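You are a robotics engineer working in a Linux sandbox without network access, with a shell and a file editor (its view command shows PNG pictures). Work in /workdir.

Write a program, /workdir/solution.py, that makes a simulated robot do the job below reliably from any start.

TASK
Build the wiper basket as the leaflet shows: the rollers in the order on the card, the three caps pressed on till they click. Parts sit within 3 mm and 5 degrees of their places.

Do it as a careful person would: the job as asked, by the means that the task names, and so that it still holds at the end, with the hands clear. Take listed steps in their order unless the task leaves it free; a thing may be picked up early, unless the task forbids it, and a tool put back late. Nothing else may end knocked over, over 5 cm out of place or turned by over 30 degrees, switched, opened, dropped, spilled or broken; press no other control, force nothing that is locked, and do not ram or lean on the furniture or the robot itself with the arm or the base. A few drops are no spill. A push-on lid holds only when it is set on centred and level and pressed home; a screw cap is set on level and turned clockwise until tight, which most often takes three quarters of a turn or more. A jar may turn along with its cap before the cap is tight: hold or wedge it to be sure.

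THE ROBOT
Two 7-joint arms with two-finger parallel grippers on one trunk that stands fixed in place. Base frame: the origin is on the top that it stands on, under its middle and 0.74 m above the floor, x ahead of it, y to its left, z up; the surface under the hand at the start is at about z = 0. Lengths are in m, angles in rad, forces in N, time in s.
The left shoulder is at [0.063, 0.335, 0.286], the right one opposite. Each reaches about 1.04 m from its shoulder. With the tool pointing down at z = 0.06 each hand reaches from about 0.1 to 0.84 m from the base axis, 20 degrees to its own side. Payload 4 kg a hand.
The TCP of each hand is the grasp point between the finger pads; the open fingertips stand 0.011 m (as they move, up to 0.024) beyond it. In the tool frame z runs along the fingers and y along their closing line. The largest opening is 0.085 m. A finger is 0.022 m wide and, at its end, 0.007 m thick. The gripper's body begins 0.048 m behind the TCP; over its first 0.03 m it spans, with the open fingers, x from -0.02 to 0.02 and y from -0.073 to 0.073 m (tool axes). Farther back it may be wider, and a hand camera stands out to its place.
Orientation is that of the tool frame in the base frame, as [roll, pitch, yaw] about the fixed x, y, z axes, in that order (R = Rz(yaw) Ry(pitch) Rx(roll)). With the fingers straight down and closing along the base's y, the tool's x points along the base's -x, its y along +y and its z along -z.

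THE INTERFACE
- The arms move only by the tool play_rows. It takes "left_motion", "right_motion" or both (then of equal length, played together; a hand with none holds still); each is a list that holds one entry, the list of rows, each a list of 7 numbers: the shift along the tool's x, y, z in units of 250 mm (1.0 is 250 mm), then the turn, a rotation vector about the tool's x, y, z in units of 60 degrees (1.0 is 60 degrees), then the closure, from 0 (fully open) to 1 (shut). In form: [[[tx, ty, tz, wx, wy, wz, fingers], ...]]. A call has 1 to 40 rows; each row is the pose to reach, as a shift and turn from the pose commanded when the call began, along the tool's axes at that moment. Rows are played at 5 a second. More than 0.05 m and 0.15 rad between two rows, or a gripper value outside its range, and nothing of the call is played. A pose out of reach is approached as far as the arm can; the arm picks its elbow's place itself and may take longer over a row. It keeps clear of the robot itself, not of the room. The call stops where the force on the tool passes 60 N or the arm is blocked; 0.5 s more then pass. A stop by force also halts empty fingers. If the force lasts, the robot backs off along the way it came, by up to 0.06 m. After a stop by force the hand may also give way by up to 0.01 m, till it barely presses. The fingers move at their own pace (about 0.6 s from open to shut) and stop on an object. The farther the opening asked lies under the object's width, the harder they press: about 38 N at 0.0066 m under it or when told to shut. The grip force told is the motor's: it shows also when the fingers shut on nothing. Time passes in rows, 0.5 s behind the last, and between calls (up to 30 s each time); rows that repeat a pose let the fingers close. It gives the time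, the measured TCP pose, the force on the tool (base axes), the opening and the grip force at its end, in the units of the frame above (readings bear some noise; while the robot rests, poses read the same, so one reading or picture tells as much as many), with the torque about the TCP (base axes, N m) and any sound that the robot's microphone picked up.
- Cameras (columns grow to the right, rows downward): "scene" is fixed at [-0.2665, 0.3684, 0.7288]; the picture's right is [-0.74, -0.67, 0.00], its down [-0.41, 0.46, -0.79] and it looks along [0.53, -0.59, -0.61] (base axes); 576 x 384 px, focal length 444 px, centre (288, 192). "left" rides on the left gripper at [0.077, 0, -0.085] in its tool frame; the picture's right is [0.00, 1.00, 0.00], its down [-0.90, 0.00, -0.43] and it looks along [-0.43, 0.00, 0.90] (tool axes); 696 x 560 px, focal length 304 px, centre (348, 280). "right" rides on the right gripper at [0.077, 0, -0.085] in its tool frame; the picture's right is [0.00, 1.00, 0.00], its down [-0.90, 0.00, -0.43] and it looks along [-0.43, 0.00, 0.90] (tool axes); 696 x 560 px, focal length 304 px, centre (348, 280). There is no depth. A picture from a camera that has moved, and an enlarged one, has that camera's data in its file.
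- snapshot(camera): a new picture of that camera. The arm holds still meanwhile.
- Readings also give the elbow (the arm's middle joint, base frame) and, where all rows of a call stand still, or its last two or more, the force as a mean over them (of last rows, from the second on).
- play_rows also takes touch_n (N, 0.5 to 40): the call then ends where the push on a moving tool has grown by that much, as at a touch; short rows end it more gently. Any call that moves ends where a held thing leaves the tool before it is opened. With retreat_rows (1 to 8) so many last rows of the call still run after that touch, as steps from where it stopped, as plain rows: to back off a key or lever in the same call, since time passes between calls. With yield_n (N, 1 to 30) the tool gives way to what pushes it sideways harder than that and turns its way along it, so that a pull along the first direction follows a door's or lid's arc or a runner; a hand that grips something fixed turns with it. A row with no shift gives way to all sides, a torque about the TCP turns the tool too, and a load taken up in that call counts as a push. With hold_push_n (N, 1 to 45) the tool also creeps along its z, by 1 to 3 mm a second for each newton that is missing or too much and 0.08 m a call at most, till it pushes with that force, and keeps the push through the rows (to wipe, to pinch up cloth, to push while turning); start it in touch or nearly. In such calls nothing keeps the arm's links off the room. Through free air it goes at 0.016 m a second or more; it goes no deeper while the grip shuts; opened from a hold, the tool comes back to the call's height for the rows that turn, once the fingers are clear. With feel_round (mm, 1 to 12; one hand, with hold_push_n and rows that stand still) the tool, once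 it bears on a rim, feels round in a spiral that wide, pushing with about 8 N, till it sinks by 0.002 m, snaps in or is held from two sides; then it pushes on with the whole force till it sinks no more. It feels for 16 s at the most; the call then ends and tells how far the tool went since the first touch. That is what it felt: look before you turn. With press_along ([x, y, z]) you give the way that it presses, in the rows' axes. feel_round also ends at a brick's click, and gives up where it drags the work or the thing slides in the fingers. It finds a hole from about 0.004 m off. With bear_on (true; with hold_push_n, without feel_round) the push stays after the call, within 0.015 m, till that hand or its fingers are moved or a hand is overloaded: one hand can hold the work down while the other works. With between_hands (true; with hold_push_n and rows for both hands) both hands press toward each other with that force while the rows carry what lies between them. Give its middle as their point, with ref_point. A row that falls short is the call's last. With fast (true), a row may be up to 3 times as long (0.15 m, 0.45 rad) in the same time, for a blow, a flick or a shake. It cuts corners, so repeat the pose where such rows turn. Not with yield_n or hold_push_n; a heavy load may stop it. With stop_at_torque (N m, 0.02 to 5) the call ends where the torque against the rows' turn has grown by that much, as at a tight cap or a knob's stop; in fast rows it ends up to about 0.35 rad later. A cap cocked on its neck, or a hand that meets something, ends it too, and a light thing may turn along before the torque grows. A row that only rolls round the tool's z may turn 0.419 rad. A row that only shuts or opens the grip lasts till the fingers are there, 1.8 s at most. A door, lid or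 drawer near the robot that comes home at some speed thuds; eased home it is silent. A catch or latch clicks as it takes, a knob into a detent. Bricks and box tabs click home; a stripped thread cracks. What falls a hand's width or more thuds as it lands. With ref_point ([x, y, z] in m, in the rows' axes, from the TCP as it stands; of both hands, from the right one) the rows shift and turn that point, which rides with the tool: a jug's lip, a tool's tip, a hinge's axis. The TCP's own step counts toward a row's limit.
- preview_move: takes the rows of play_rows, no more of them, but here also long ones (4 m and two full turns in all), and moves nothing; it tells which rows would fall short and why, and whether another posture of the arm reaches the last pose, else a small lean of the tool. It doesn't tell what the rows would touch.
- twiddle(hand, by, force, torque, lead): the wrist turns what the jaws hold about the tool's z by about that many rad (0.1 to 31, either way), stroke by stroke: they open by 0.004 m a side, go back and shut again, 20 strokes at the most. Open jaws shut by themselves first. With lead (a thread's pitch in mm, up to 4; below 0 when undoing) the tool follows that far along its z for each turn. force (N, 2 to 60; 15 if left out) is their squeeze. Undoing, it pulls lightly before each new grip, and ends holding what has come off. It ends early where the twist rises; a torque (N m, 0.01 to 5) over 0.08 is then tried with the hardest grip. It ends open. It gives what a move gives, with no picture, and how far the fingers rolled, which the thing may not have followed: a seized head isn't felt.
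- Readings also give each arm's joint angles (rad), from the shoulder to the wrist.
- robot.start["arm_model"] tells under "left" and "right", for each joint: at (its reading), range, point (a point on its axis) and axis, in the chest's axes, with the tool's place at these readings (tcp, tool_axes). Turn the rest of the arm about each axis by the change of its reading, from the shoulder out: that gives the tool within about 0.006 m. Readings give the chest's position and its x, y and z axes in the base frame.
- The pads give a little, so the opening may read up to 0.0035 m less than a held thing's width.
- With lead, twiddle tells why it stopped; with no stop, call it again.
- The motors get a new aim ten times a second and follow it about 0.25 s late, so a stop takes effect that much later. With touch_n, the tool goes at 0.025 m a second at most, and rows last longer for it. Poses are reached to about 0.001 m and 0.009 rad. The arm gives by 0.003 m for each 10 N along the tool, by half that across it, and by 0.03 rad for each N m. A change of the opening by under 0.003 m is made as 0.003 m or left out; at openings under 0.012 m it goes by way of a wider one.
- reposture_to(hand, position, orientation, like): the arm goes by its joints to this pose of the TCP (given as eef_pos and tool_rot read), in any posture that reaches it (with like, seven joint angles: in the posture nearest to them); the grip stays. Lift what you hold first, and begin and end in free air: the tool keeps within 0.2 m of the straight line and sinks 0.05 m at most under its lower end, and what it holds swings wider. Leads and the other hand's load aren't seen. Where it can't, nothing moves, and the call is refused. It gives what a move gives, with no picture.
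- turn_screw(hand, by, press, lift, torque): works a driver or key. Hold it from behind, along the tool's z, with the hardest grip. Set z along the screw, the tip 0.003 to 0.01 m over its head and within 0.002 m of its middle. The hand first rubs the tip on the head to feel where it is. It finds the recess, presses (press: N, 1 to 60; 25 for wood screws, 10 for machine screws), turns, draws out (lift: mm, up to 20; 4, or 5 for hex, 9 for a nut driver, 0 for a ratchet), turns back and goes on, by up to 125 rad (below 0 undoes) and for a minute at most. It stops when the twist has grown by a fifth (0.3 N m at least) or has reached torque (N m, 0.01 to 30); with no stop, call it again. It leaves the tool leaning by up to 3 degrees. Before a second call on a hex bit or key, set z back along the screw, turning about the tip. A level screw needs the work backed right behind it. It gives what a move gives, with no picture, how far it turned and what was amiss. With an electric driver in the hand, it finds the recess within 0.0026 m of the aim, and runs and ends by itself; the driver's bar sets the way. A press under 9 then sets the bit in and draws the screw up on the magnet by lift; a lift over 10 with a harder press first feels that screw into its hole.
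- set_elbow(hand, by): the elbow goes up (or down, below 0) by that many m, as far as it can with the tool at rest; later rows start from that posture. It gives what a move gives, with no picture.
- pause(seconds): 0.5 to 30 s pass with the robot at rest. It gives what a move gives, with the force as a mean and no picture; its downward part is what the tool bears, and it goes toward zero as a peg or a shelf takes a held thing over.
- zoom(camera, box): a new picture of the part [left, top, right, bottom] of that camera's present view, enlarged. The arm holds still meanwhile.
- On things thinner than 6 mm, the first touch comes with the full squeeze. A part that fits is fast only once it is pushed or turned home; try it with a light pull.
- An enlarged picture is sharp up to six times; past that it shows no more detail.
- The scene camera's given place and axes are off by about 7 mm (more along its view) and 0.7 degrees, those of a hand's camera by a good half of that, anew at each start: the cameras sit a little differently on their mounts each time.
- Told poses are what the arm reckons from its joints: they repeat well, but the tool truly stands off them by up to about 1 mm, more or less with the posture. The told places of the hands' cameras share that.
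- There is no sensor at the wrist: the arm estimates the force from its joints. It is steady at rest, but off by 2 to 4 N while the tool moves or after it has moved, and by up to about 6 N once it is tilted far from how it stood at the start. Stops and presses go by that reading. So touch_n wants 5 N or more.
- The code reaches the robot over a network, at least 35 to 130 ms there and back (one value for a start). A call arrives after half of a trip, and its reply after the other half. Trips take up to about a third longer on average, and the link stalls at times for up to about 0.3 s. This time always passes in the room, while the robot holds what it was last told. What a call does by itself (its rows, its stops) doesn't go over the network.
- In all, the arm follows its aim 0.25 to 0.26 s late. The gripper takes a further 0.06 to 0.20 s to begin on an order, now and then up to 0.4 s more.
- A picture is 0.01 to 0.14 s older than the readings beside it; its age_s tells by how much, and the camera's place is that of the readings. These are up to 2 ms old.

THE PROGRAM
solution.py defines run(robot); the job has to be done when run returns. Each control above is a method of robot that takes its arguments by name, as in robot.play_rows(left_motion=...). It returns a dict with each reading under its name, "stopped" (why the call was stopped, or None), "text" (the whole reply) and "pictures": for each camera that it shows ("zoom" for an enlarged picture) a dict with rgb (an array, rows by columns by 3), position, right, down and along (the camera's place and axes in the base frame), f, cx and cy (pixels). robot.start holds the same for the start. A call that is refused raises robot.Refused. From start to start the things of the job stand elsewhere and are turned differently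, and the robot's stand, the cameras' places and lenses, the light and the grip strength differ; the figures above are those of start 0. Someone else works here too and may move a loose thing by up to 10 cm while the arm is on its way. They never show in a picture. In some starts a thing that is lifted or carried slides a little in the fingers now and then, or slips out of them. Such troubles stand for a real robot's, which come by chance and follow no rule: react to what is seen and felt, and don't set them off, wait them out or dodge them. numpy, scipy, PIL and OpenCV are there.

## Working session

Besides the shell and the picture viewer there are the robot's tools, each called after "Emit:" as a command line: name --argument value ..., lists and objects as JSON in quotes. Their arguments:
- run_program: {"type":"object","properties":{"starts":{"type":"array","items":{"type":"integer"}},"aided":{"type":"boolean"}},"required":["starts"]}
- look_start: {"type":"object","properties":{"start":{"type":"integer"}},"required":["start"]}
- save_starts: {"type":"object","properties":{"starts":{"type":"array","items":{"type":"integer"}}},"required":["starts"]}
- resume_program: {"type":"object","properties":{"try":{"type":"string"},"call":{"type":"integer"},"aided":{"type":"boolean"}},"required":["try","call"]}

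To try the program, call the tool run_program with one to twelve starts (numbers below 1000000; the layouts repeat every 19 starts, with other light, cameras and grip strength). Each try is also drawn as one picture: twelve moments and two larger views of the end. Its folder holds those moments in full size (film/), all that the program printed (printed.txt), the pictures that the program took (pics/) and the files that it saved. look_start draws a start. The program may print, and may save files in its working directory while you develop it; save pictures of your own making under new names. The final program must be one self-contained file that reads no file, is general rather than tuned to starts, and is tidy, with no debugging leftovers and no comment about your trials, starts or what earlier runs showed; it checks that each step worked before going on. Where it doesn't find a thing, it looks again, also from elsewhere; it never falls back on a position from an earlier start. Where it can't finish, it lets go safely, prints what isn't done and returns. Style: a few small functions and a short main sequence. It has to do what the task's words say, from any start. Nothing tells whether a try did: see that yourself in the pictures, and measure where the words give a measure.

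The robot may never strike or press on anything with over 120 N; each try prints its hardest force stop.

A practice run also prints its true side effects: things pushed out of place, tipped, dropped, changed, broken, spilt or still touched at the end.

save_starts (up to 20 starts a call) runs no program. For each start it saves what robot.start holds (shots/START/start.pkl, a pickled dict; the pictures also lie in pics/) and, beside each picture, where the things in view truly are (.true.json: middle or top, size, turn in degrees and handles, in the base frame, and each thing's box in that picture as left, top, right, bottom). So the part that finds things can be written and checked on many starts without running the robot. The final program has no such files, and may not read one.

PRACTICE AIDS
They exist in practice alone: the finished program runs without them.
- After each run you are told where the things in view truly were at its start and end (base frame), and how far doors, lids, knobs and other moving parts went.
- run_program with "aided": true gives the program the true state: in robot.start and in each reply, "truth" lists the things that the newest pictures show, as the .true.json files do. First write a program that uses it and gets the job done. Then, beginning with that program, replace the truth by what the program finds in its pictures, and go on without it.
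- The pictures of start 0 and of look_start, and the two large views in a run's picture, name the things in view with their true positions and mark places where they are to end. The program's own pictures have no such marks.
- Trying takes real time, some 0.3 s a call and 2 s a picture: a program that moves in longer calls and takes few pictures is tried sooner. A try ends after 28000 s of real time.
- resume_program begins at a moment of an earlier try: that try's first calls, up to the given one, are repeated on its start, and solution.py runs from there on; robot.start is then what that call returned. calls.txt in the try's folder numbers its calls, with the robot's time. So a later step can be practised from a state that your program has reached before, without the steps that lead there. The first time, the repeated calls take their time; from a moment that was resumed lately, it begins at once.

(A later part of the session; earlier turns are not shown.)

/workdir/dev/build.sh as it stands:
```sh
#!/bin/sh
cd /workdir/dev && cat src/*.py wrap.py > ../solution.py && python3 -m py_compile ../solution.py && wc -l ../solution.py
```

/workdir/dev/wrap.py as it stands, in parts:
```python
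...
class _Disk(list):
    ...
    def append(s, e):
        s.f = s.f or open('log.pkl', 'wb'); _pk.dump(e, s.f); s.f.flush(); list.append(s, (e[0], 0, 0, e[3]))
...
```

Emit:
run_program --starts '[212,213,214,215,216,217,218,219,220,221,222,223]'

```text
start 212: the program ran to its end; ended at 671 s after 378 calls; force stops 0; side effects: none; picture: runs/019_start212/film.png
truly, at the start (base frame, m): short black roller middle [0.237, -0.305, 0.014], turned -90.0 degrees; long white roller middle [0.154, 0.162, 0.024], turned -85.0 degrees; long white roller middle [0.155, 0.106, 0.024], turned -85.0 degrees; short black roller middle [0.233, -0.361, 0.014], turned -90.0 degrees; long white roller middle [0.164, 0.048, 0.024], turned -85.0 degrees; short black roller middle [0.237, -0.42, 0.014], turned -90.0 degrees; long white roller middle [0.208, 0.165, 0.024], turned -85.0 degrees; short black roller middle [0.291, -0.306, 0.014], turned -90.0 degrees; short black roller middle [0.294, -0.365, 0.014], turned -90.0 degrees; long white roller middle [0.217, 0.107, 0.024], turned -85.0 degrees; long white roller middle [0.218, 0.051, 0.024], turned -85.0 degrees; short black roller middle [0.291, -0.421, 0.014], turned -90.0 degrees; middle ring middle [0.381, 0.062, 0.015], turned -59.0 degrees; drive spider middle [0.411, -0.293, 0.014], turned -82.0 degrees; blue retaining cap middle [0.166, -0.135, 0.009], turned -79.0 degrees; blue retaining cap middle [0.44, -0.205, 0.009], turned 59.0 degrees
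truly, at the end (base frame, m): short black roller middle [0.288, -0.081, 0.03], turned -35.0 degrees; long white roller middle [0.287, -0.159, 0.126], turned -130.0 degrees; long white roller middle [0.288, -0.082, 0.106], turned 96.0 degrees; short black roller middle [0.288, -0.158, 0.096], turned -60.0 degrees; long white roller middle [0.287, -0.16, 0.04], turned -84.0 degrees; long white roller middle [0.355, -0.12, 0.106], turned -116.0 degrees; short black roller middle [0.355, -0.12, 0.07], turned -91.0 degrees; short black roller middle [0.287, -0.159, 0.07], turned -151.0 degrees; long white roller middle [0.288, -0.081, 0.06], turned 50.0 degrees; short black roller middle [0.287, -0.081, 0.136], turned -30.0 degrees; middle ring middle [0.31, -0.12, 0.083], turned 150.0 degrees; drive spider middle [0.322, -0.12, 0.16], turned -90.0 degrees; blue retaining cap middle [0.287, -0.081, 0.162], turned -50.0 degrees; blue retaining cap middle [0.355, -0.12, 0.162], turned 148.0 degrees; blue retaining cap middle [0.287, -0.159, 0.162], turned -125.0 degrees; steel drip cup middle [0.2, -0.635, 0.031], turned -90.0 degrees

start 213: the program ran to its end; ended at 670 s after 375 calls; force stops 0; side effects: none; picture: runs/019_start213/film.png
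truly, at the start (base frame, m): short black roller middle [0.229, -0.292, 0.014], turned -91.0 degrees; long white roller middle [0.179, 0.149, 0.024], turned -85.0 degrees; long white roller middle [0.179, 0.093, 0.024], turned -85.0 degrees; short black roller middle [0.224, -0.348, 0.014], turned -91.0 degrees; short black roller middle [0.227, -0.407, 0.014], turned -91.0 degrees; long white roller middle [0.233, 0.152, 0.024], turned -85.0 degrees; short black roller middle [0.283, -0.295, 0.014], turned -91.0 degrees; short black roller middle [0.286, -0.353, 0.014], turned -91.0 degrees; long white roller middle [0.241, 0.094, 0.024], turned -85.0 degrees; long white roller middle [0.243, 0.038, 0.024], turned -85.0 degrees; short black roller middle [0.281, -0.409, 0.014], turned -91.0 degrees; middle ring middle [0.383, 0.096, 0.015], turned -94.0 degrees; drive spider middle [0.395, -0.294, 0.014], turned -84.0 degrees; blue retaining cap middle [0.126, -0.37, 0.009], turned 97.0 degrees; blue retaining cap middle [0.356, -0.523, 0.009], turned -32.0 degrees; blue retaining cap middle [0.521, -0.514, 0.009], turned -106.0 degrees
truly, at the end (base frame, m): short black roller middle [0.355, -0.12, 0.07], turned -45.0 degrees; long white roller middle [0.288, -0.159, 0.126], turned -130.0 degrees; long white roller middle [0.288, -0.081, 0.106], turned 97.0 degrees; short black roller middle [0.288, -0.158, 0.096], turned -78.0 degrees; long white roller middle [0.287, -0.159, 0.04], turned -115.0 degrees; short black roller middle [0.356, -0.12, 0.136], turned -61.0 degrees; long white roller middle [0.355, -0.12, 0.106], turned -115.0 degrees; short black roller middle [0.288, -0.081, 0.03], turned -21.0 degrees; short black roller middle [0.287, -0.159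, 0.07], turned -166.0 degrees; long white roller middle [0.287, -0.081, 0.06], turned 39.0 degrees; long white roller middle [0.356, -0.12, 0.04], turned -115.0 degrees; short black roller middle [0.288, -0.08, 0.136], turned -63.0 degrees; middle ring middle [0.31, -0.12, 0.083], turned 150.0 degrees; drive spider middle [0.322, -0.12, 0.16], turned -90.0 degrees; blue retaining cap middle [0.287, -0.081, 0.162], turned 66.0 degrees; blue retaining cap middle [0.355, -0.12, 0.162], turned 42.0 degrees

start 214: the program ran to its end; ended at 718 s after 391 calls; force stops 0; side effects: none; picture: runs/019_start214/film.png
truly, at the start (base frame, m): short black roller middle [0.168, 0.078, 0.014], turned -85.0 degrees; long white roller middle [0.277, 0.56, 0.024], turned -98.0 degrees; long white roller middle [0.265, 0.505, 0.024], turned -98.0 degrees; short black roller middle [0.168, 0.022, 0.014], turned -85.0 degrees; long white roller middle [0.261, 0.446, 0.024], turned -98.0 degrees; short black roller middle [0.177, -0.037, 0.014], turned -85.0 degrees; long white roller middle [0.33, 0.551, 0.024], turned -98.0 degrees; short black roller middle [0.222, 0.081, 0.014], turned -85.0 degrees; short black roller middle [0.23, 0.023, 0.014], turned -85.0 degrees; long white roller middle [0.326, 0.493, 0.024], turned -98.0 degrees; long white roller middle [0.315, 0.438, 0.024], turned -98.0 degrees; short black roller middle [0.232, -0.033, 0.014], turned -85.0 degrees; middle ring middle [0.45, 0.446, 0.015], turned -86.0 degrees; drive spider middle [0.385, -0.006, 0.014], turned -75.0 degrees; blue retaining cap middle [0.431, -0.108, 0.009], turned 89.0 degrees; blue retaining cap middle [0.468, -0.078, 0.009], turned -94.0 degrees
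truly, at the end (base frame, m): long white roller middle [0.338, 0.191, 0.126], turned -157.0 degrees; long white roller middle [0.337, 0.269, 0.106], turned -112.0 degrees; long white roller middle [0.338, 0.19, 0.04], turned -144.0 degrees; short black roller middle [0.398, 0.331, 0.01], turned 39.0 degrees; middle ring middle [0.36, 0.23, 0.083], turned 150.0 degrees; drive spider middle [0.371, 0.231, 0.159], turned -90.0 degrees; blue retaining cap middle [0.405, 0.23, 0.162], turned 148.0 degrees; blue retaining cap middle [0.337, 0.269, 0.162], turned 12.0 degrees; blue retaining cap middle [0.337, 0.191, 0.162], turned 53.0 degrees

start 215: the program ran to its end; ended at 700 s after 385 calls; force stops 0; side effects: none; picture: runs/019_start215/film.png
truly, at the start (base frame, m): short black roller middle [0.117, 0.151, 0.014], turned -50.0 degrees; long white roller middle [0.235, 0.5, 0.024], turned -93.0 degrees; long white roller middle [0.229, 0.444, 0.024], turned -93.0 degrees; short black roller middle [0.149, 0.105, 0.014], turned -50.0 degrees; long white roller middle [0.23, 0.385, 0.024], turned -93.0 degrees; short black roller middle [0.19, 0.063, 0.014], turned -50.0 degrees; long white roller middle [0.289, 0.496, 0.024], turned -93.0 degrees; short black roller middle [0.159, 0.185, 0.014], turned -50.0 degrees; short black roller middle [0.199, 0.142, 0.014], turned -50.0 degrees; long white roller middle [0.29, 0.437, 0.024], turned -93.0 degrees; long white roller middle [0.284, 0.382, 0.024], turned -93.0 degrees; short black roller middle [0.233, 0.097, 0.014], turned -50.0 degrees; middle ring middle [0.417, 0.43, 0.015], turned -104.0 degrees; drive spider middle [0.369, -0.006, 0.014], turned -77.0 degrees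; blue retaining cap middle [0.455, 0.244, 0.009], turned -109.0 degrees; blue retaining cap middle [0.275, -0.191, 0.009], turned -143.0 degrees
truly, at the end (base frame, m): long white roller middle [0.337, 0.19, 0.126], turned 147.0 degrees; long white roller middle [0.338, 0.269, 0.106], turned -94.0 degrees; long white roller middle [0.338, 0.19, 0.04], turned 117.0 degrees; long white roller middle [0.405, 0.23, 0.106], turned -108.0 degrees; middle ring middle [0.36, 0.23, 0.083], turned 150.0 degrees; drive spider middle [0.371, 0.23, 0.16], turned -90.0 degrees; blue retaining cap middle [0.337, 0.269, 0.162], turned -19.0 degrees; blue retaining cap middle [0.337, 0.191, 0.162], turned -113.0 degrees; blue retaining cap middle [0.405, 0.23, 0.162], turned 64.0 degrees; collector drive middle [0.357, -0.63, 0.062], turned -90.0 degrees

start 216: the program ran to its end; ended at 651 s after 363 calls; force stops 0; side effects: none; picture: runs/019_start216/film.png
truly, at the start (base frame, m): short black roller middle [0.231, -0.287, 0.014], turned -90.0 degrees; long white roller middle [0.226, 0.17, 0.024], turned -119.0 degrees; long white roller middle [0.196, 0.123, 0.024], turned -119.0 degrees; short black roller middle [0.227, -0.343, 0.014], turned -90.0 degrees; long white roller middle [0.171, 0.07, 0.024], turned -119.0 degrees; short black roller middle [0.231, -0.402, 0.014], turned -90.0 degrees; long white roller middle [0.273, 0.143, 0.024], turned -119.0 degrees; short black roller middle [0.285, -0.288, 0.014], turned -90.0 degrees; short black roller middle [0.289, -0.347, 0.014], turned -90.0 degrees; long white roller middle [0.248, 0.09, 0.024], turned -119.0 degrees; long white roller middle [0.218, 0.043, 0.024],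 turned -119.0 degrees; short black roller middle [0.285, -0.403, 0.014], turned -90.0 degrees; middle ring middle [0.405, 0.097, 0.015], turned -92.0 degrees; drive spider middle [0.399, -0.273, 0.014], turned -83.0 degrees; blue retaining cap middle [0.192, -0.13, 0.009], turned -120.0 degrees; blue retaining cap middle [0.323, -0.569, 0.009], turned -44.0 degrees
truly, at the end (base frame, m): long white roller middle [0.288, -0.159, 0.126], turned -151.0 degrees; short black roller middle [0.287, -0.158, 0.096], turned -76.0 degrees; long white roller middle [0.288, -0.081, 0.06], turned 62.0 degrees; long white roller middle [0.287, -0.081, 0.106], turned 29.0 degrees; short black roller middle [0.288, -0.08, 0.136], turned -61.0 degrees; middle ring middle [0.31, -0.12, 0.083], turned 150.0 degrees; drive spider middle [0.322, -0.12, 0.16], turned -90.0 degrees; blue retaining cap middle [0.287, -0.081, 0.162], turned -104.0 degrees; blue retaining cap middle [0.287, -0.159, 0.162], turned -28.0 degrees; blue retaining cap middle [0.355, -0.12, 0.162], turned -64.0 degrees; steel drip cup middle [0.2, -0.635, 0.031], turned -90.0 degrees; purple drop counter middle [0.26, -0.635, 0.028], turned -90.0 degrees; square post middle [0.32, -0.635, 0.062], turned -90.0 degrees; parts holder middle [0.26, -0.635, 0.013], turned -180.0 degrees; silver turntable middle [0.265, -0.765, 0.018], turned -90.0 degrees

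start 217: the program ran to its end; ended at 675 s after 372 calls; force stops 0; side effects: none; picture: runs/019_start217/film.png
truly, at the start (base frame, m): short black roller middle [0.236, 0.28, 0.014], turned -92.0 degrees; long white roller middle [0.143, 0.75, 0.024], turned -69.0 degrees; long white roller middle [0.159, 0.696, 0.024], turned -69.0 degrees; short black roller middle [0.23, 0.224, 0.014], turned -92.0 degrees; long white roller middle [0.184, 0.643, 0.024], turned -69.0 degrees; short black roller middle [0.232, 0.165, 0.014], turned -92.0 degrees; long white roller middle [0.194, 0.768, 0.024], turned -69.0 degrees; short black roller middle [0.29, 0.277, 0.014], turned -92.0 degrees; short black roller middle [0.291, 0.218, 0.014], turned -92.0 degrees; long white roller middle [0.218, 0.715, 0.024], turned -69.0 degrees; long white roller middle [0.236, 0.662, 0.024], turned -69.0 degrees; short black roller middle [0.287, 0.162, 0.014], turned -92.0 degrees; middle ring middle [0.393, 0.701, 0.015], turned -96.0 degrees; drive spider middle [0.409, 0.313, 0.014], turned -87.0 degrees; blue retaining cap middle [0.385, 0.078, 0.009], turned -139.0 degrees; blue retaining cap middle [0.072, 0.174, 0.009], turned 139.0 degrees
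truly, at the end (base frame, m): long white roller middle [0.288, 0.441, 0.126], turned -144.0 degrees; long white roller middle [0.288, 0.519, 0.106], turned -68.0 degrees; short black roller middle [0.287, 0.442, 0.096], turned -32.0 degrees; long white roller middle [0.287, 0.44, 0.04], turned -83.0 degrees; short black roller middle [0.355, 0.48, 0.136], turned -61.0 degrees; long white roller middle [0.355, 0.48, 0.106], turned -176.0 degrees; short black roller middle [0.288, 0.518, 0.03], turned -30.0 degrees; long white roller middle [0.287, 0.518, 0.06], turned 20.0 degrees; long white roller middle [0.355, 0.48, 0.04], turned -114.0 degrees; short black roller middle [0.288, 0.518, 0.136], turned -32.0 degrees; middle ring middle [0.31, 0.48, 0.083], turned 150.0 degrees; drive spider middle [0.322, 0.48, 0.16], turned -90.0 degrees; blue retaining cap middle [0.287, 0.441, 0.162], turned -139.0 degrees; blue retaining cap middle [0.355, 0.48, 0.162], turned -72.0 degrees; blue retaining cap middle [0.287, 0.519, 0.162], turned -66.0 degrees; roller tray middle [0.189, 0.706, 0.006], turned -69.0 degrees

start 218: the program ran to its end; ended at 704 s after 379 calls; force stops 0; side effects: none; picture: runs/019_start218/film.png
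truly, at the start (base frame, m): short black roller middle [0.25, -0.19, 0.014], turned -116.0 degrees; long white roller middle [0.198, 0.135, 0.024], turned -111.0 degrees; long white roller middle [0.173, 0.084, 0.024], turned -111.0 degrees; short black roller middle [0.222, -0.239, 0.014], turned -116.0 degrees; long white roller middle [0.156, 0.028, 0.024], turned -111.0 degrees; short black roller middle [0.2, -0.293, 0.014], turned -116.0 degrees; long white roller middle [0.248, 0.114, 0.024], turned -111.0 degrees; short black roller middle [0.298, -0.215, 0.014], turned -116.0 degrees; short black roller middle [0.276, -0.269, 0.014], turned -116.0 degrees; long white roller middle [0.23, 0.058, 0.024], turned -111.0 degrees; long white roller middle [0.206, 0.007, 0.024], turned -111.0 degrees; short black roller middle [0.249, -0.318, 0.014], turned -116.0 degrees; middle ring middle [0.429, 0.133, 0.015], turned -54.0 degrees; drive spider middle [0.424, -0.246, 0.014], turned 78.0 degrees; blue retaining cap middle [0.314, -0.486, 0.009], turned -140.0 degrees; blue retaining cap middle [0.427, -0.437, 0.009], turned 140.0 degrees
truly, at the end (base frame, m): short black roller middle [0.405, -0.07, 0.07], turned -145.0 degrees; long white roller middle [0.338, -0.109, 0.126], turned -155.0 degrees; long white roller middle [0.405, -0.07, 0.106], turned -127.0 degrees; short black roller middle [0.337, -0.108, 0.07], turned 107.0 degrees; long white roller middle [0.338, -0.031, 0.106], turned 71.0 degrees; short black roller middle [0.405, -0.07, 0.136], turned -130.0 degrees; long white roller middle [0.338, -0.03, 0.06], turned -6.0 degrees; short black roller middle [0.338, -0.031, 0.03], turned -3.0 degrees; short black roller middle [0.338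, -0.108, 0.096], turned -148.0 degrees; long white roller middle [0.338, -0.109, 0.04], turned 38.0 degrees; long white roller middle [0.405, -0.07, 0.04], turned 175.0 degrees; short black roller middle [0.338, -0.03, 0.136], turned -102.0 degrees; middle ring middle [0.36, -0.069, 0.083], turned 150.0 degrees; drive spider middle [0.355, -0.08, 0.16], turned 150.0 degrees; blue retaining cap middle [0.337, -0.109, 0.162], turned -124.0 degrees; blue retaining cap middle [0.405, -0.07, 0.162], turned -160.0 degrees

start 219: the program ran to its end; ended at 722 s after 386 calls; force stops 0; side effects: none; picture: runs/019_start219/film.png
truly, at the start (base frame, m): short black roller middle [0.219, 0.268, 0.014], turned -92.0 degrees; long white roller middle [0.133, 0.756, 0.024], turned -66.0 degrees; long white roller middle [0.152, 0.703, 0.024], turned -66.0 degrees; short black roller middle [0.213, 0.212, 0.014], turned -92.0 degrees; long white roller middle [0.179, 0.651, 0.024], turned -66.0 degrees; short black roller middle [0.215, 0.153, 0.014], turned -92.0 degrees; long white roller middle [0.183, 0.777, 0.024], turned -66.0 degrees; short black roller middle [0.273, 0.265, 0.014], turned -92.0 degrees; short black roller middle [0.275, 0.206, 0.014], turned -92.0 degrees; long white roller middle [0.21, 0.725, 0.024], turned -66.0 degrees; long white roller middle [0.229, 0.673, 0.024], turned -66.0 degrees; short black roller middle [0.27, 0.15, 0.014], turned -92.0 degrees; middle ring middle [0.389, 0.646, 0.015], turned -99.0 degrees; drive spider middle [0.127, 0.45, 0.014], turned 83.0 degrees; blue retaining cap middle [0.454, 0.094, 0.009], turned 81.0 degrees; blue retaining cap middle [0.347, 0.334, 0.009], turned 24.0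 degrees
truly, at the end (base frame, m): long white roller middle [0.288, 0.441, 0.126], turned -124.0 degrees; long white roller middle [0.288, 0.519, 0.106], turned -82.0 degrees; long white roller middle [0.288, 0.441, 0.04], turned -81.0 degrees; short black roller middle [0.288, 0.441, 0.07], turned -137.0 degrees; short black roller middle [0.287, 0.52, 0.136], turned -32.0 degrees; middle ring middle [0.31, 0.48, 0.083], turned 150.0 degrees; drive spider middle [0.305, 0.489, 0.16], turned 30.0 degrees; blue retaining cap middle [0.287, 0.441, 0.162], turned 7.0 degrees; blue retaining cap middle [0.287, 0.519, 0.162], turned 23.0 degrees; roller tray middle [0.181, 0.714, 0.006], turned -66.0 degrees

start 220: the program ran to its end; ended at 684 s after 370 calls; force stops 0; side effects: none; picture: runs/019_start220/film.png
truly, at the start (base frame, m): short black roller middle [0.239, 0.308, 0.014], turned -92.0 degrees; long white roller middle [0.188, 0.739, 0.024], turned -76.0 degrees; long white roller middle [0.197, 0.683, 0.024], turned -76.0 degrees; short black roller middle [0.232, 0.252, 0.014], turned -92.0 degrees; long white roller middle [0.215, 0.627, 0.024], turned -76.0 degrees; short black roller middle [0.234, 0.193, 0.014], turned -92.0 degrees; long white roller middle [0.24, 0.75, 0.024], turned -76.0 degrees; short black roller middle [0.293, 0.304, 0.014], turned -92.0 degrees; short black roller middle [0.294, 0.245, 0.014], turned -92.0 degrees; long white roller middle [0.258, 0.694, 0.024], turned -76.0 degrees; long white roller middle [0.268, 0.639, 0.024], turned -76.0 degrees; short black roller middle [0.288, 0.19, 0.014], turned -92.0 degrees; middle ring middle [0.402, 0.66, 0.015], turned -95.0 degrees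; drive spider middle [0.407, 0.284, 0.014], turned -81.0 degrees; blue retaining cap middle [0.069, 0.409, 0.009], turned -34.0 degrees; blue retaining cap middle [0.436, 0.447, 0.009], turned 38.0 degrees
truly, at the end (base frame, m): long white roller middle [0.287, 0.441, 0.126], turned -138.0 degrees; long white roller middle [0.288, 0.519, 0.106], turned -76.0 degrees; short black roller middle [0.288, 0.441, 0.096], turned -47.0 degrees; long white roller middle [0.288, 0.441, 0.04], turned -90.0 degrees; short black roller middle [0.356, 0.48, 0.136], turned -71.0 degrees; long white roller middle [0.355, 0.48, 0.106], turned 180.0 degrees; short black roller middle [0.287, 0.519, 0.03], turned -74.0 degrees; long white roller middle [0.287, 0.519, 0.06], turned 17.0 degrees; long white roller middle [0.355, 0.48, 0.04], turned -107.0 degrees; short black roller middle [0.287, 0.518, 0.136], turned -32.0 degrees; middle ring middle [0.31, 0.48, 0.083], turned 150.0 degrees; drive spider middle [0.321, 0.48, 0.16], turned -90.0 degrees; blue retaining cap middle [0.355, 0.48, 0.162], turned -123.0 degrees; blue retaining cap middle [0.287, 0.441, 0.162], turned 33.0 degrees; blue retaining cap middle [0.287, 0.519, 0.162], turned 68.0 degrees; roller tray middle [0.227, 0.689, 0.006], turned -76.0 degrees

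start 221: the program ran to its end; ended at 655 s after 361 calls; force stops 0; side effects: none; picture: runs/019_start221/film.png
truly, at the start (base frame, m): short black roller middle [0.219, -0.258, 0.014], turned -97.0 degrees; long white roller middle [0.241, 0.227, 0.024], turned -127.0 degrees; long white roller middle [0.204, 0.184, 0.024], turned -127.0 degrees; short black roller middle [0.208, -0.314, 0.014], turned -97.0 degrees; long white roller middle [0.172, 0.135, 0.024], turned -127.0 degrees; short black roller middle [0.204, -0.372, 0.014], turned -97.0 degrees; long white roller middle [0.283, 0.194, 0.024], turned -127.0 degrees; short black roller middle [0.272, -0.266, 0.014], turned -97.0 degrees; short black roller middle [0.268, -0.325, 0.014], turned -97.0 degrees; long white roller middle [0.251, 0.145, 0.024], turned -127.0 degrees; long white roller middle [0.215, 0.102, 0.024], turned -127.0 degrees; short black roller middle [0.258, -0.38, 0.014], turned -97.0 degrees; middle ring middle [0.446, 0.159, 0.015], turned -86.0 degrees; drive spider middle [0.413, -0.249, 0.014], turned -72.0 degrees; blue retaining cap middle [0.455, -0.362, 0.009], turned -1.0 degrees; blue retaining cap middle [0.367, -0.398, 0.009], turned 26.0 degrees
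truly, at the end (base frame, m): long white roller middle [0.337, -0.109, 0.126], turned -156.0 degrees; short black roller middle [0.338, -0.109, 0.096], turned -112.0 degrees; long white roller middle [0.338, -0.031, 0.106], turned 69.0 degrees; long white roller middle [0.337, -0.031, 0.06], turned 53.0 degrees; short black roller middle [0.337, -0.031, 0.03], turned 4.0 degrees; short black roller middle [0.337, -0.109, 0.07], turned 173.0 degrees; long white roller middle [0.337, -0.11, 0.04], turned -142.0 degrees; long white roller middle [0.406, -0.07, 0.04], turned -141.0 degrees; short black roller middle [0.338, -0.031, 0.136], turned -67.0 degrees; middle ring middle [0.36, -0.07, 0.083], turned 150.0 degrees; drive spider middle [0.372, -0.07, 0.16], turned -90.0 degrees; blue retaining cap middle [0.405, -0.07, 0.162], turned 89.0 degrees; blue retaining cap middle [0.337, -0.109, 0.162], turned 27.0 degrees; blue retaining cap middle [0.337, -0.031, 0.162], turned -19.0 degrees; steel drip cup middle [0.25, -0.585, 0.031], turned -90.0 degrees; purple drop counter middle [0.31, -0.585, 0.028], turned -90.0 degrees

start 222: the program ran to its end; ended at 635 s after 364 calls; force stops 0; side effects: none; picture: runs/019_start222/film.png
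truly, at the start (base frame, m): short black roller middle [0.265, -0.261, 0.014], turned -102.0 degrees; long white roller middle [0.131, 0.113, 0.024], turned -56.0 degrees; long white roller middle [0.159, 0.064, 0.024], turned -56.0 degrees; short black roller middle [0.25, -0.315, 0.014], turned -102.0 degrees; long white roller middle [0.195, 0.018, 0.024], turned -56.0 degrees; short black roller middle [0.241, -0.373, 0.014], turned -102.0 degrees; long white roller middle [0.176, 0.142, 0.024], turned -56.0 degrees; short black roller middle [0.318, -0.274, 0.014], turned -102.0 degrees; short black roller middle [0.309, -0.332, 0.014], turned -102.0 degrees; long white roller middle [0.212, 0.096, 0.024], turned -56.0 degrees; long white roller middle [0.241, 0.048, 0.024], turned -56.0 degrees; short black roller middle [0.294, -0.386, 0.014], turned -102.0 degrees; middle ring middle [0.447, 0.131, 0.015], turned -76.0 degrees; drive spider middle [0.435, -0.229, 0.014], turned -81.0 degrees; blue retaining cap middle [0.466, -0.346, 0.009], turned 18.0 degrees; blue retaining cap middle [0.456, -0.422, 0.009], turned -129.0 degrees
truly, at the end (base frame, m): short black roller middle [0.405, -0.071, 0.07], turned -117.0 degrees; long white roller middle [0.337, -0.108, 0.126], turned -116.0 degrees; long white roller middle [0.338, -0.031, 0.106], turned 140.0 degrees; short black roller middle [0.337, -0.109, 0.096], turned -118.0 degrees; long white roller middle [0.337, -0.108, 0.04], turned -52.0 degrees; short black roller middle [0.405, -0.07, 0.136], turned -82.0 degrees; short black roller middle [0.337, -0.031, 0.03], turned -36.0 degrees; short black roller middle [0.337, -0.109, 0.07], turned 164.0 degrees; long white roller middle [0.337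, -0.031, 0.06], turned 49.0 degrees; long white roller middle [0.405, -0.071, 0.04], turned -119.0 degrees; short black roller middle [0.337, -0.031, 0.136], turned -71.0 degrees; middle ring middle [0.36, -0.07, 0.083], turned 150.0 degrees; drive spider middle [0.372, -0.07, 0.16], turned -90.0 degrees; blue retaining cap middle [0.337, -0.031, 0.162], turned 62.0 degrees; blue retaining cap middle [0.405, -0.07, 0.162], turned -54.0 degrees; blue retaining cap middle [0.337, -0.109, 0.162], turned 65.0 degrees

start 223: the program ran to its end; ended at 708 s after 370 calls; force stops 0; side effects: none; picture: runs/019_start223/film.png
truly, at the start (base frame, m): short black roller middle [0.204, 0.071, 0.014], turned -90.0 degrees; long white roller middle [0.266, 0.523, 0.024], turned -96.0 degrees; long white roller middle [0.256, 0.468, 0.024], turned -96.0 degrees; short black roller middle [0.2, 0.015, 0.014], turned -90.0 degrees; long white roller middle [0.253, 0.409, 0.024], turned -96.0 degrees; short black roller middle [0.204, -0.044, 0.014], turned -90.0 degrees; long white roller middle [0.32, 0.516, 0.024], turned -96.0 degrees; short black roller middle [0.258, 0.07, 0.014], turned -90.0 degrees; short black roller middle [0.262, 0.011, 0.014], turned -90.0 degrees; long white roller middle [0.317, 0.457, 0.024], turned -96.0 degrees; long white roller middle [0.307, 0.402, 0.024], turned -96.0 degrees; short black roller middle [0.258, -0.045, 0.014], turned -90.0 degrees; middle ring middle [0.449, 0.471, 0.015], turned -79.0 degrees; drive spider middle [0.405, -0.007, 0.014], turned -115.0 degrees; blue retaining cap middle [0.307, -0.126, 0.009], turned 53.0 degrees; blue retaining cap middle [0.378, -0.146, 0.009], turned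 12.0 degrees
truly, at the end (base frame, m): short black roller middle [0.405, 0.23, 0.07], turned -46.0 degrees; long white roller middle [0.337, 0.191, 0.126], turned -142.0 degrees; long white roller middle [0.337, 0.269, 0.106], turned -109.0 degrees; short black roller middle [0.338, 0.191, 0.096], turned -141.0 degrees; long white roller middle [0.337, 0.191, 0.04], turned -128.0 degrees; short black roller middle [0.406, 0.23, 0.136], turned -14.0 degrees; long white roller middle [0.405, 0.229, 0.106], turned -97.0 degrees; short black roller middle [0.337, 0.269, 0.03], turned -73.0 degrees; short black roller middle [0.337, 0.191, 0.07], turned -180.0 degrees; long white roller middle [0.337, 0.268, 0.06], turned -52.0 degrees; long white roller middle [0.406, 0.23, 0.04], turned -126.0 degrees; short black roller middle [0.337, 0.269, 0.136], turned -31.0 degrees; middle ring middle [0.36, 0.23, 0.083], turned 150.0 degrees; drive spider middle [0.372, 0.23, 0.16], turned -90.0 degrees; blue retaining cap middle [0.337, 0.269, 0.162], turned 108.0 degrees; blue retaining cap middle [0.405, 0.23, 0.162], turned -23.0 degrees
```

```bash
cd /workdir/runs/019_start214; ls; cat printed.txt; ls pics | wc -l; head -5 calls.txt; grep -n -i "thud\|left the tool\|stopp" calls.txt | cut -c1-200 | head -40; for d in ../019_*; do echo $d $(cat $d/printed.txt | head -c 200); done
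```

```text
calls.txt
film
film.png
pics
printed.txt
solution.py
154
1 7.4 s play_rows
2 9.5 s play_rows
3 12.5 s reposture_to
4 17.1 s play_rows
5 21.7 s play_rows
../019_start212
../019_start213
../019_start214
../019_start215
../019_start216
../019_start217
../019_start218
../019_start219
../019_start220
../019_start221
../019_start222
../019_start223
```

View /workdir/runs/019_start214/film.png

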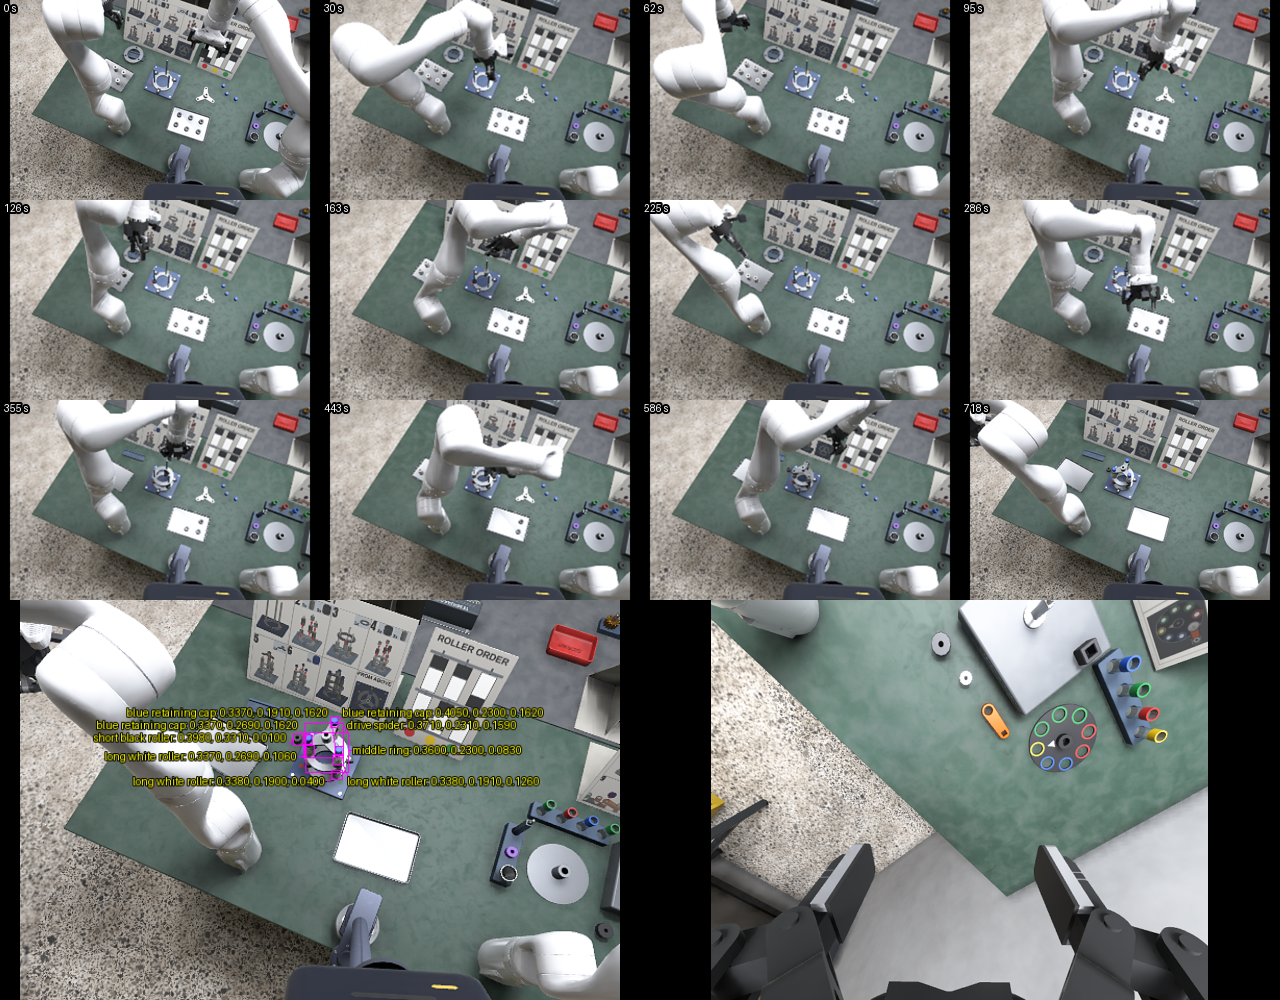

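```bash
cd /workdir/runs/019_start214; awk '{printf "%s:%s:%s ", $1,int($2),substr($4,1,4)}' calls.txt | fold -w 4000; echo; ls pics | grep png | tr '\n' ' '; ls film
```

```text
1:7:play 2:9:play 3:12:repo 4:17:play 5:21:play 6:23:play 7:23:snap 8:23:zoom 9:29:play 10:29:snap 11:29:zoom 12:35:play 13:35:snap 14:35:zoom 15:41:play 16:44:repo 17:44:snap 18:44:zoom 19:49:play 20:51:repo 21:51:snap 22:51:zoom 23:55:play 24:55:snap 25:55:zoom 26:62:play 27:64:repo 28:64:snap 29:71:play 30:73:repo 31:73:snap 32:82:play 33:84:repo 34:84:snap 35:89:play 36:89:snap 37:95:play 38:98:play 39:99:repo 40:99:prev 41:99:zoom 42:101:play 43:101:zoom 44:104:play 45:105:play 46:107:play 47:109:play 48:109:prev 49:110:play 50:110:snap 51:112:play 52:118:play 53:119:play 54:121:play 55:121:zoom 56:126:play 57:131:play 58:134:play 59:137:repo 60:138:prev 61:138:zoom 62:139:play 63:139:zoom 64:143:play 65:144:play 66:146:play 67:149:play 68:149:prev 69:150:play 70:150:snap 71:152:play 72:159:play 73:160:play 74:162:play 75:165:play 76:165:prev 77:165:zoom 78:167:play 79:167:zoom 80:170:play 81:171:play 82:173:play 83:176:play 84:176:prev 85:177:play 86:177:snap 87:180:play 88:187:play 89:188:play 90:190:play 91:193:play 92:194:prev 93:194:zoom 94:195:play 95:195:zoom 96:199:play 97:200:play 98:201:play 99:203:play 100:205:play 101:207:repo 102:207:snap 103:211:zoom 104:220:play 105:224:play 106:227:play 107:227:prev 108:227:zoom 109:229:play 110:229:zoom 111:232:play 112:234:play 113:235:play 114:239:play 115:241:repo 116:241:prev 117:242:play 118:242:snap 119:244:play 120:250:play 121:251:play 122:253:play 123:256:play 124:258:repo 125:258:prev 126:258:zoom 127:260:play 128:260:zoom 129:263:play 130:264:play 131:266:play 132:270:play 133:271:repo 134:271:prev 135:272:play 136:272:snap 137:274:play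 138:279:play 139:280:play 140:282:play 141:286:play 142:288:repo 143:288:prev 144:288:zoom 145:290:play 146:290:zoom 147:293:play 148:294:play 149:297:play 150:302:play 151:307:play 152:308:play 153:308:prev 154:309:play 155:309:snap 156:311:play 157:316:play 158:317:play 159:319:play 160:324:play 161:326:repo 162:326:prev 163:326:zoom 164:328:play 165:328:zoom 166:332:play 167:333:play 168:334:play 169:336:play 170:341:play 171:343:repo 172:343:prev 173:344:play 174:344:snap 175:347:play 176:351:play 177:352:play 178:354:play 179:359:play 180:362:play 181:362:prev 182:362:zoom 183:363:play 184:364:zoom 185:367:play 186:368:play 187:370:play 188:372:play 189:374:repo 190:374:prev 191:375:play 192:375:snap 193:378:play 194:382:play 195:383:play 196:384:play 197:388:play 198:388:prev 199:388:zoom 200:389:play 201:389:zoom 202:393:play 203:394:play 204:396:play 205:399:play 206:401:repo 207:401:prev 208:403:play 209:403:snap 210:405:play 211:410:play 212:410:play 213:412:play 214:417:play 215:418:play 216:418:prev 217:418:zoom 218:420:play 219:420:zoom 220:423:play 221:424:play 222:426:play 223:431:play 224:436:play 225:439:play 226:442:repo 227:442:prev 228:443:play 229:443:snap 230:445:play 231:449:play 232:450:play 233:452:play 234:457:play 235:461:play 236:464:play 237:468:repo 238:468:prev 239:468:zoom 240:470:play 241:470:zoom 242:473:play 243:474:play 244:476:play 245:479:play 246:481:repo 247:481:prev 248:482:play 249:482:snap 250:484:play 251:485:play 252:499:play 253:500:play 254:501:play 255:502:play 256:502:zoom 257:507:play 258:509:repo 259:509:prev 260:509:zoom 261:510:play 262:510:zoom 263:514:play 264:515:play 265:516:play 266:520:play 267:520:prev 268:521:play 269:521:snap 270:523:play 271:526:play 272:527:play 273:529:play 274:532:play 275:535:repo 276:535:prev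 277:535:zoom 278:537:play 279:537:zoom 280:541:play 281:542:play 282:544:play 283:547:play 284:549:repo 285:549:prev 286:550:play 287:550:snap 288:552:play 289:555:play 290:556:play 291:558:play 292:560:play 293:560:prev 294:560:zoom 295:562:play 296:562:zoom 297:566:play 298:567:play 299:569:play 300:572:play 301:572:prev 302:573:play 303:573:snap 304:576:play 305:578:play 306:579:play 307:580:play 308:586:play 309:589:play 310:591:repo 311:591:prev 312:591:zoom 313:593:play 314:593:zoom 315:596:play 316:597:play 317:599:play 318:604:play 319:604:prev 320:
605:play 321:605:snap 322:607:play 323:608:play 324:615:play 325:616:play 326:617:play 327:618:play 328:621:play 329:622:repo 330:622:prev 331:623:play 332:625:play 333:625:play 334:626:play 335:627:play 336:628:play 337:634:play 338:634:prev 339:634:zoom 340:636:play 341:636:zoom 342:640:play 343:641:play 344:643:play 345:646:play 346:646:prev 347:648:play 348:648:snap 349:650:play 350:651:play 351:655:play 352:655:play 353:657:play 354:658:play 355:658:zoom 356:661:play 357:663:repo 358:663:prev 359:664:play 360:665:play 361:666:play 362:666:play 363:667:play 364:668:play 365:669:play 366:674:play 367:678:play 368:681:repo 369:681:prev 370:681:zoom 371:682:play 372:682:zoom 373:686:play 374:687:play 375:690:play 376:693:play 377:693:prev 378:694:play 379:695:snap 380:696:play 381:698:play 382:700:play 383:701:play 384:705:play 385:705:prev 386:706:play 387:707:play 388:708:play 389:709:play 390:714:play 391:718:repo 
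000_left.png 000_right.png 000_scene.png 010_left.png 011_zoom.png 014_left.png 015_zoom.png 018_left.png 019_zoom.png 023_left.png 024_zoom.png 028_left.png 029_zoom.png 032_left.png 033_zoom.png 037_left.png 041_left.png 045_left.png 048_left.png 054_zoom.png 057_zoom.png 065_left.png 071_zoom.png 079_zoom.png 081_zoom.png 089_left.png 098_zoom.png 100_zoom.png 108_left.png 116_zoom.png 118_zoom.png 126_left.png 127_zoom.png 134_zoom.png 136_zoom.png 145_left.png 154_zoom.png 156_zoom.png 165_left.png 174_zoom.png 176_zoom.png 186_left.png 195_zoom.png 197_zoom.png 207_left.png 216_zoom.png 218_zoom.png 227_left.png 234_zoom.png 236_zoom.png 245_left.png 254_zoom.png 256_zoom.png 267_left.png 278_zoom.png 280_zoom.png 288_left.png 296_zoom.png 300_zoom.png 302_zoom.png 309_left.png 318_zoom.png 320_zoom.png 328_left.png 336_zoom.png 338_zoom.png 345_left.png 355_zoom.png 357_zoom.png 364_left.png 383_zoom.png 385_zoom.png 392_left.png 400_zoom.png 415_zoom.png 417_zoom.png 425_left.png 00_0s.png
01_30s.png
02_62s.png
03_95s.png
04_126s.png
05_163s.png
06_225s.png
07_286s.png
08_355s.png
09_443s.png
10_586s.png
11_718s.png
```

```bash
cd /workdir/runs/019_start214; python3 - <<'E'
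import glob,cv2,numpy as np,sys
sys.path.insert(0,'/workdir/dev')
calls=[l.split() for l in open('calls.txt') if 'snapshot' in l or 'zoom' in l]
pics=sorted(p for p in glob.glob('pics/*.png') if not p.startswith('pics/000'))
print(len(calls),len(pics))
m={int(c[0]):p for c,p in zip(calls,pics)}
print(m)
ims=[]
for k in (239,241,249,256,269,287):
    im=cv2.imread(m[k]); im=cv2.resize(im,(600,483)); cv2.putText(im,str(k),(5,20),0,.7,(0,255,255),2); ims.append(im)
cv2.imwrite('/workdir/v/m.png',np.vstack([np.hstack(ims[:3]),np.hstack(ims[3:])]))
E
```

```text
74 74
{7: 'pics/010_left.png', 8: 'pics/011_zoom.png', 10: 'pics/014_left.png', 11: 'pics/015_zoom.png', 13: 'pics/018_left.png', 14: 'pics/019_zoom.png', 17: 'pics/023_left.png', 18: 'pics/024_zoom.png', 21: 'pics/028_left.png', 22: 'pics/029_zoom.png', 24: 'pics/032_left.png', 25: 'pics/033_zoom.png', 28: 'pics/037_left.png', 31: 'pics/041_left.png', 34: 'pics/045_left.png', 36: 'pics/048_left.png', 41: 'pics/054_zoom.png', 43: 'pics/057_zoom.png', 50: 'pics/065_left.png', 55: 'pics/071_zoom.png', 61: 'pics/079_zoom.png', 63: 'pics/081_zoom.png', 70: 'pics/089_left.png', 77: 'pics/098_zoom.png', 79: 'pics/100_zoom.png', 86: 'pics/108_left.png', 93: 'pics/116_zoom.png', 95: 'pics/118_zoom.png', 102: 'pics/126_left.png', 103: 'pics/127_zoom.png', 108: 'pics/134_zoom.png', 110: 'pics/136_zoom.png', 118: 'pics/145_left.png', 126: 'pics/154_zoom.png', 128: 'pics/156_zoom.png', 136: 'pics/165_left.png', 144: 'pics/174_zoom.png', 146: 'pics/176_zoom.png', 155: 'pics/186_left.png', 163: 'pics/195_zoom.png', 165: 'pics/197_zoom.png', 174: 'pics/207_left.png', 182: 'pics/216_zoom.png', 184: 'pics/218_zoom.png', 192: 'pics/227_left.png', 199: 'pics/234_zoom.png', 201: 'pics/236_zoom.png', 209: 'pics/245_left.png', 217: 'pics/254_zoom.png',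 219: 'pics/256_zoom.png', 229: 'pics/267_left.png', 239: 'pics/278_zoom.png', 241: 'pics/280_zoom.png', 249: 'pics/288_left.png', 256: 'pics/296_zoom.png', 260: 'pics/300_zoom.png', 262: 'pics/302_zoom.png', 269: 'pics/309_left.png', 277: 'pics/318_zoom.png', 279: 'pics/320_zoom.png', 287: 'pics/328_left.png', 294: 'pics/336_zoom.png', 296: 'pics/338_zoom.png', 303: 'pics/345_left.png', 312: 'pics/355_zoom.png', 314: 'pics/357_zoom.png', 321: 'pics/364_left.png', 339: 'pics/383_zoom.png', 341: 'pics/385_zoom.png', 348: 'pics/392_left.png', 355: 'pics/400_zoom.png', 370: 'pics/415_zoom.png', 372: 'pics/417_zoom.png', 379: 'pics/425_left.png'}
```

View /workdir/v/m.png

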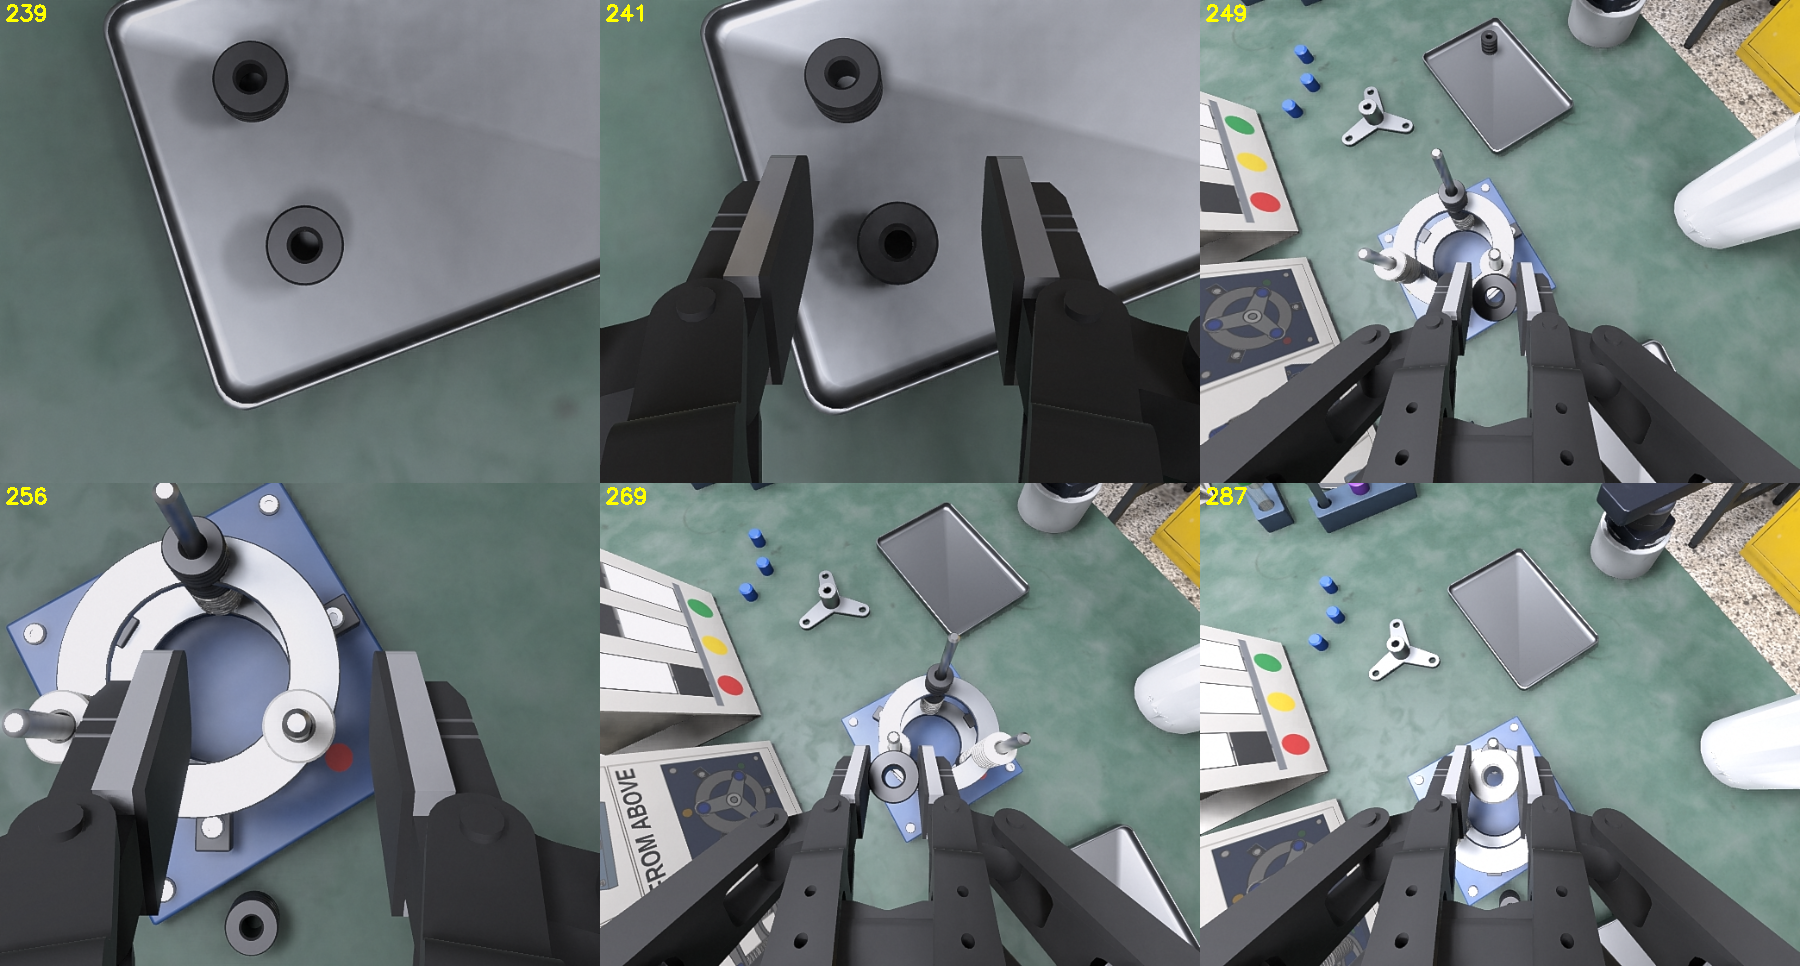

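```bash
cd /workdir/runs/019_start214; python3 - <<'E'
import cv2,numpy as np
ims=[]
for p in ('288_left','309_left','207_left','245_left','165_left','392_left'):
    im=cv2.imread(f'pics/{p}.png')[270:410,275:415]; im=cv2.resize(im,None,fx=3.5,fy=3.5,interpolation=cv2.INTER_CUBIC); cv2.putText(im,p,(5,20),0,.7,(0,255,255),2); ims.append(im)
cv2.imwrite('/workdir/v/m.png',np.vstack([np.hstack(ims[:3]),np.hstack(ims[3:])]))
E
cd /workdir/dev; ./build.sh
```

```text
1108 ../solution.py
```

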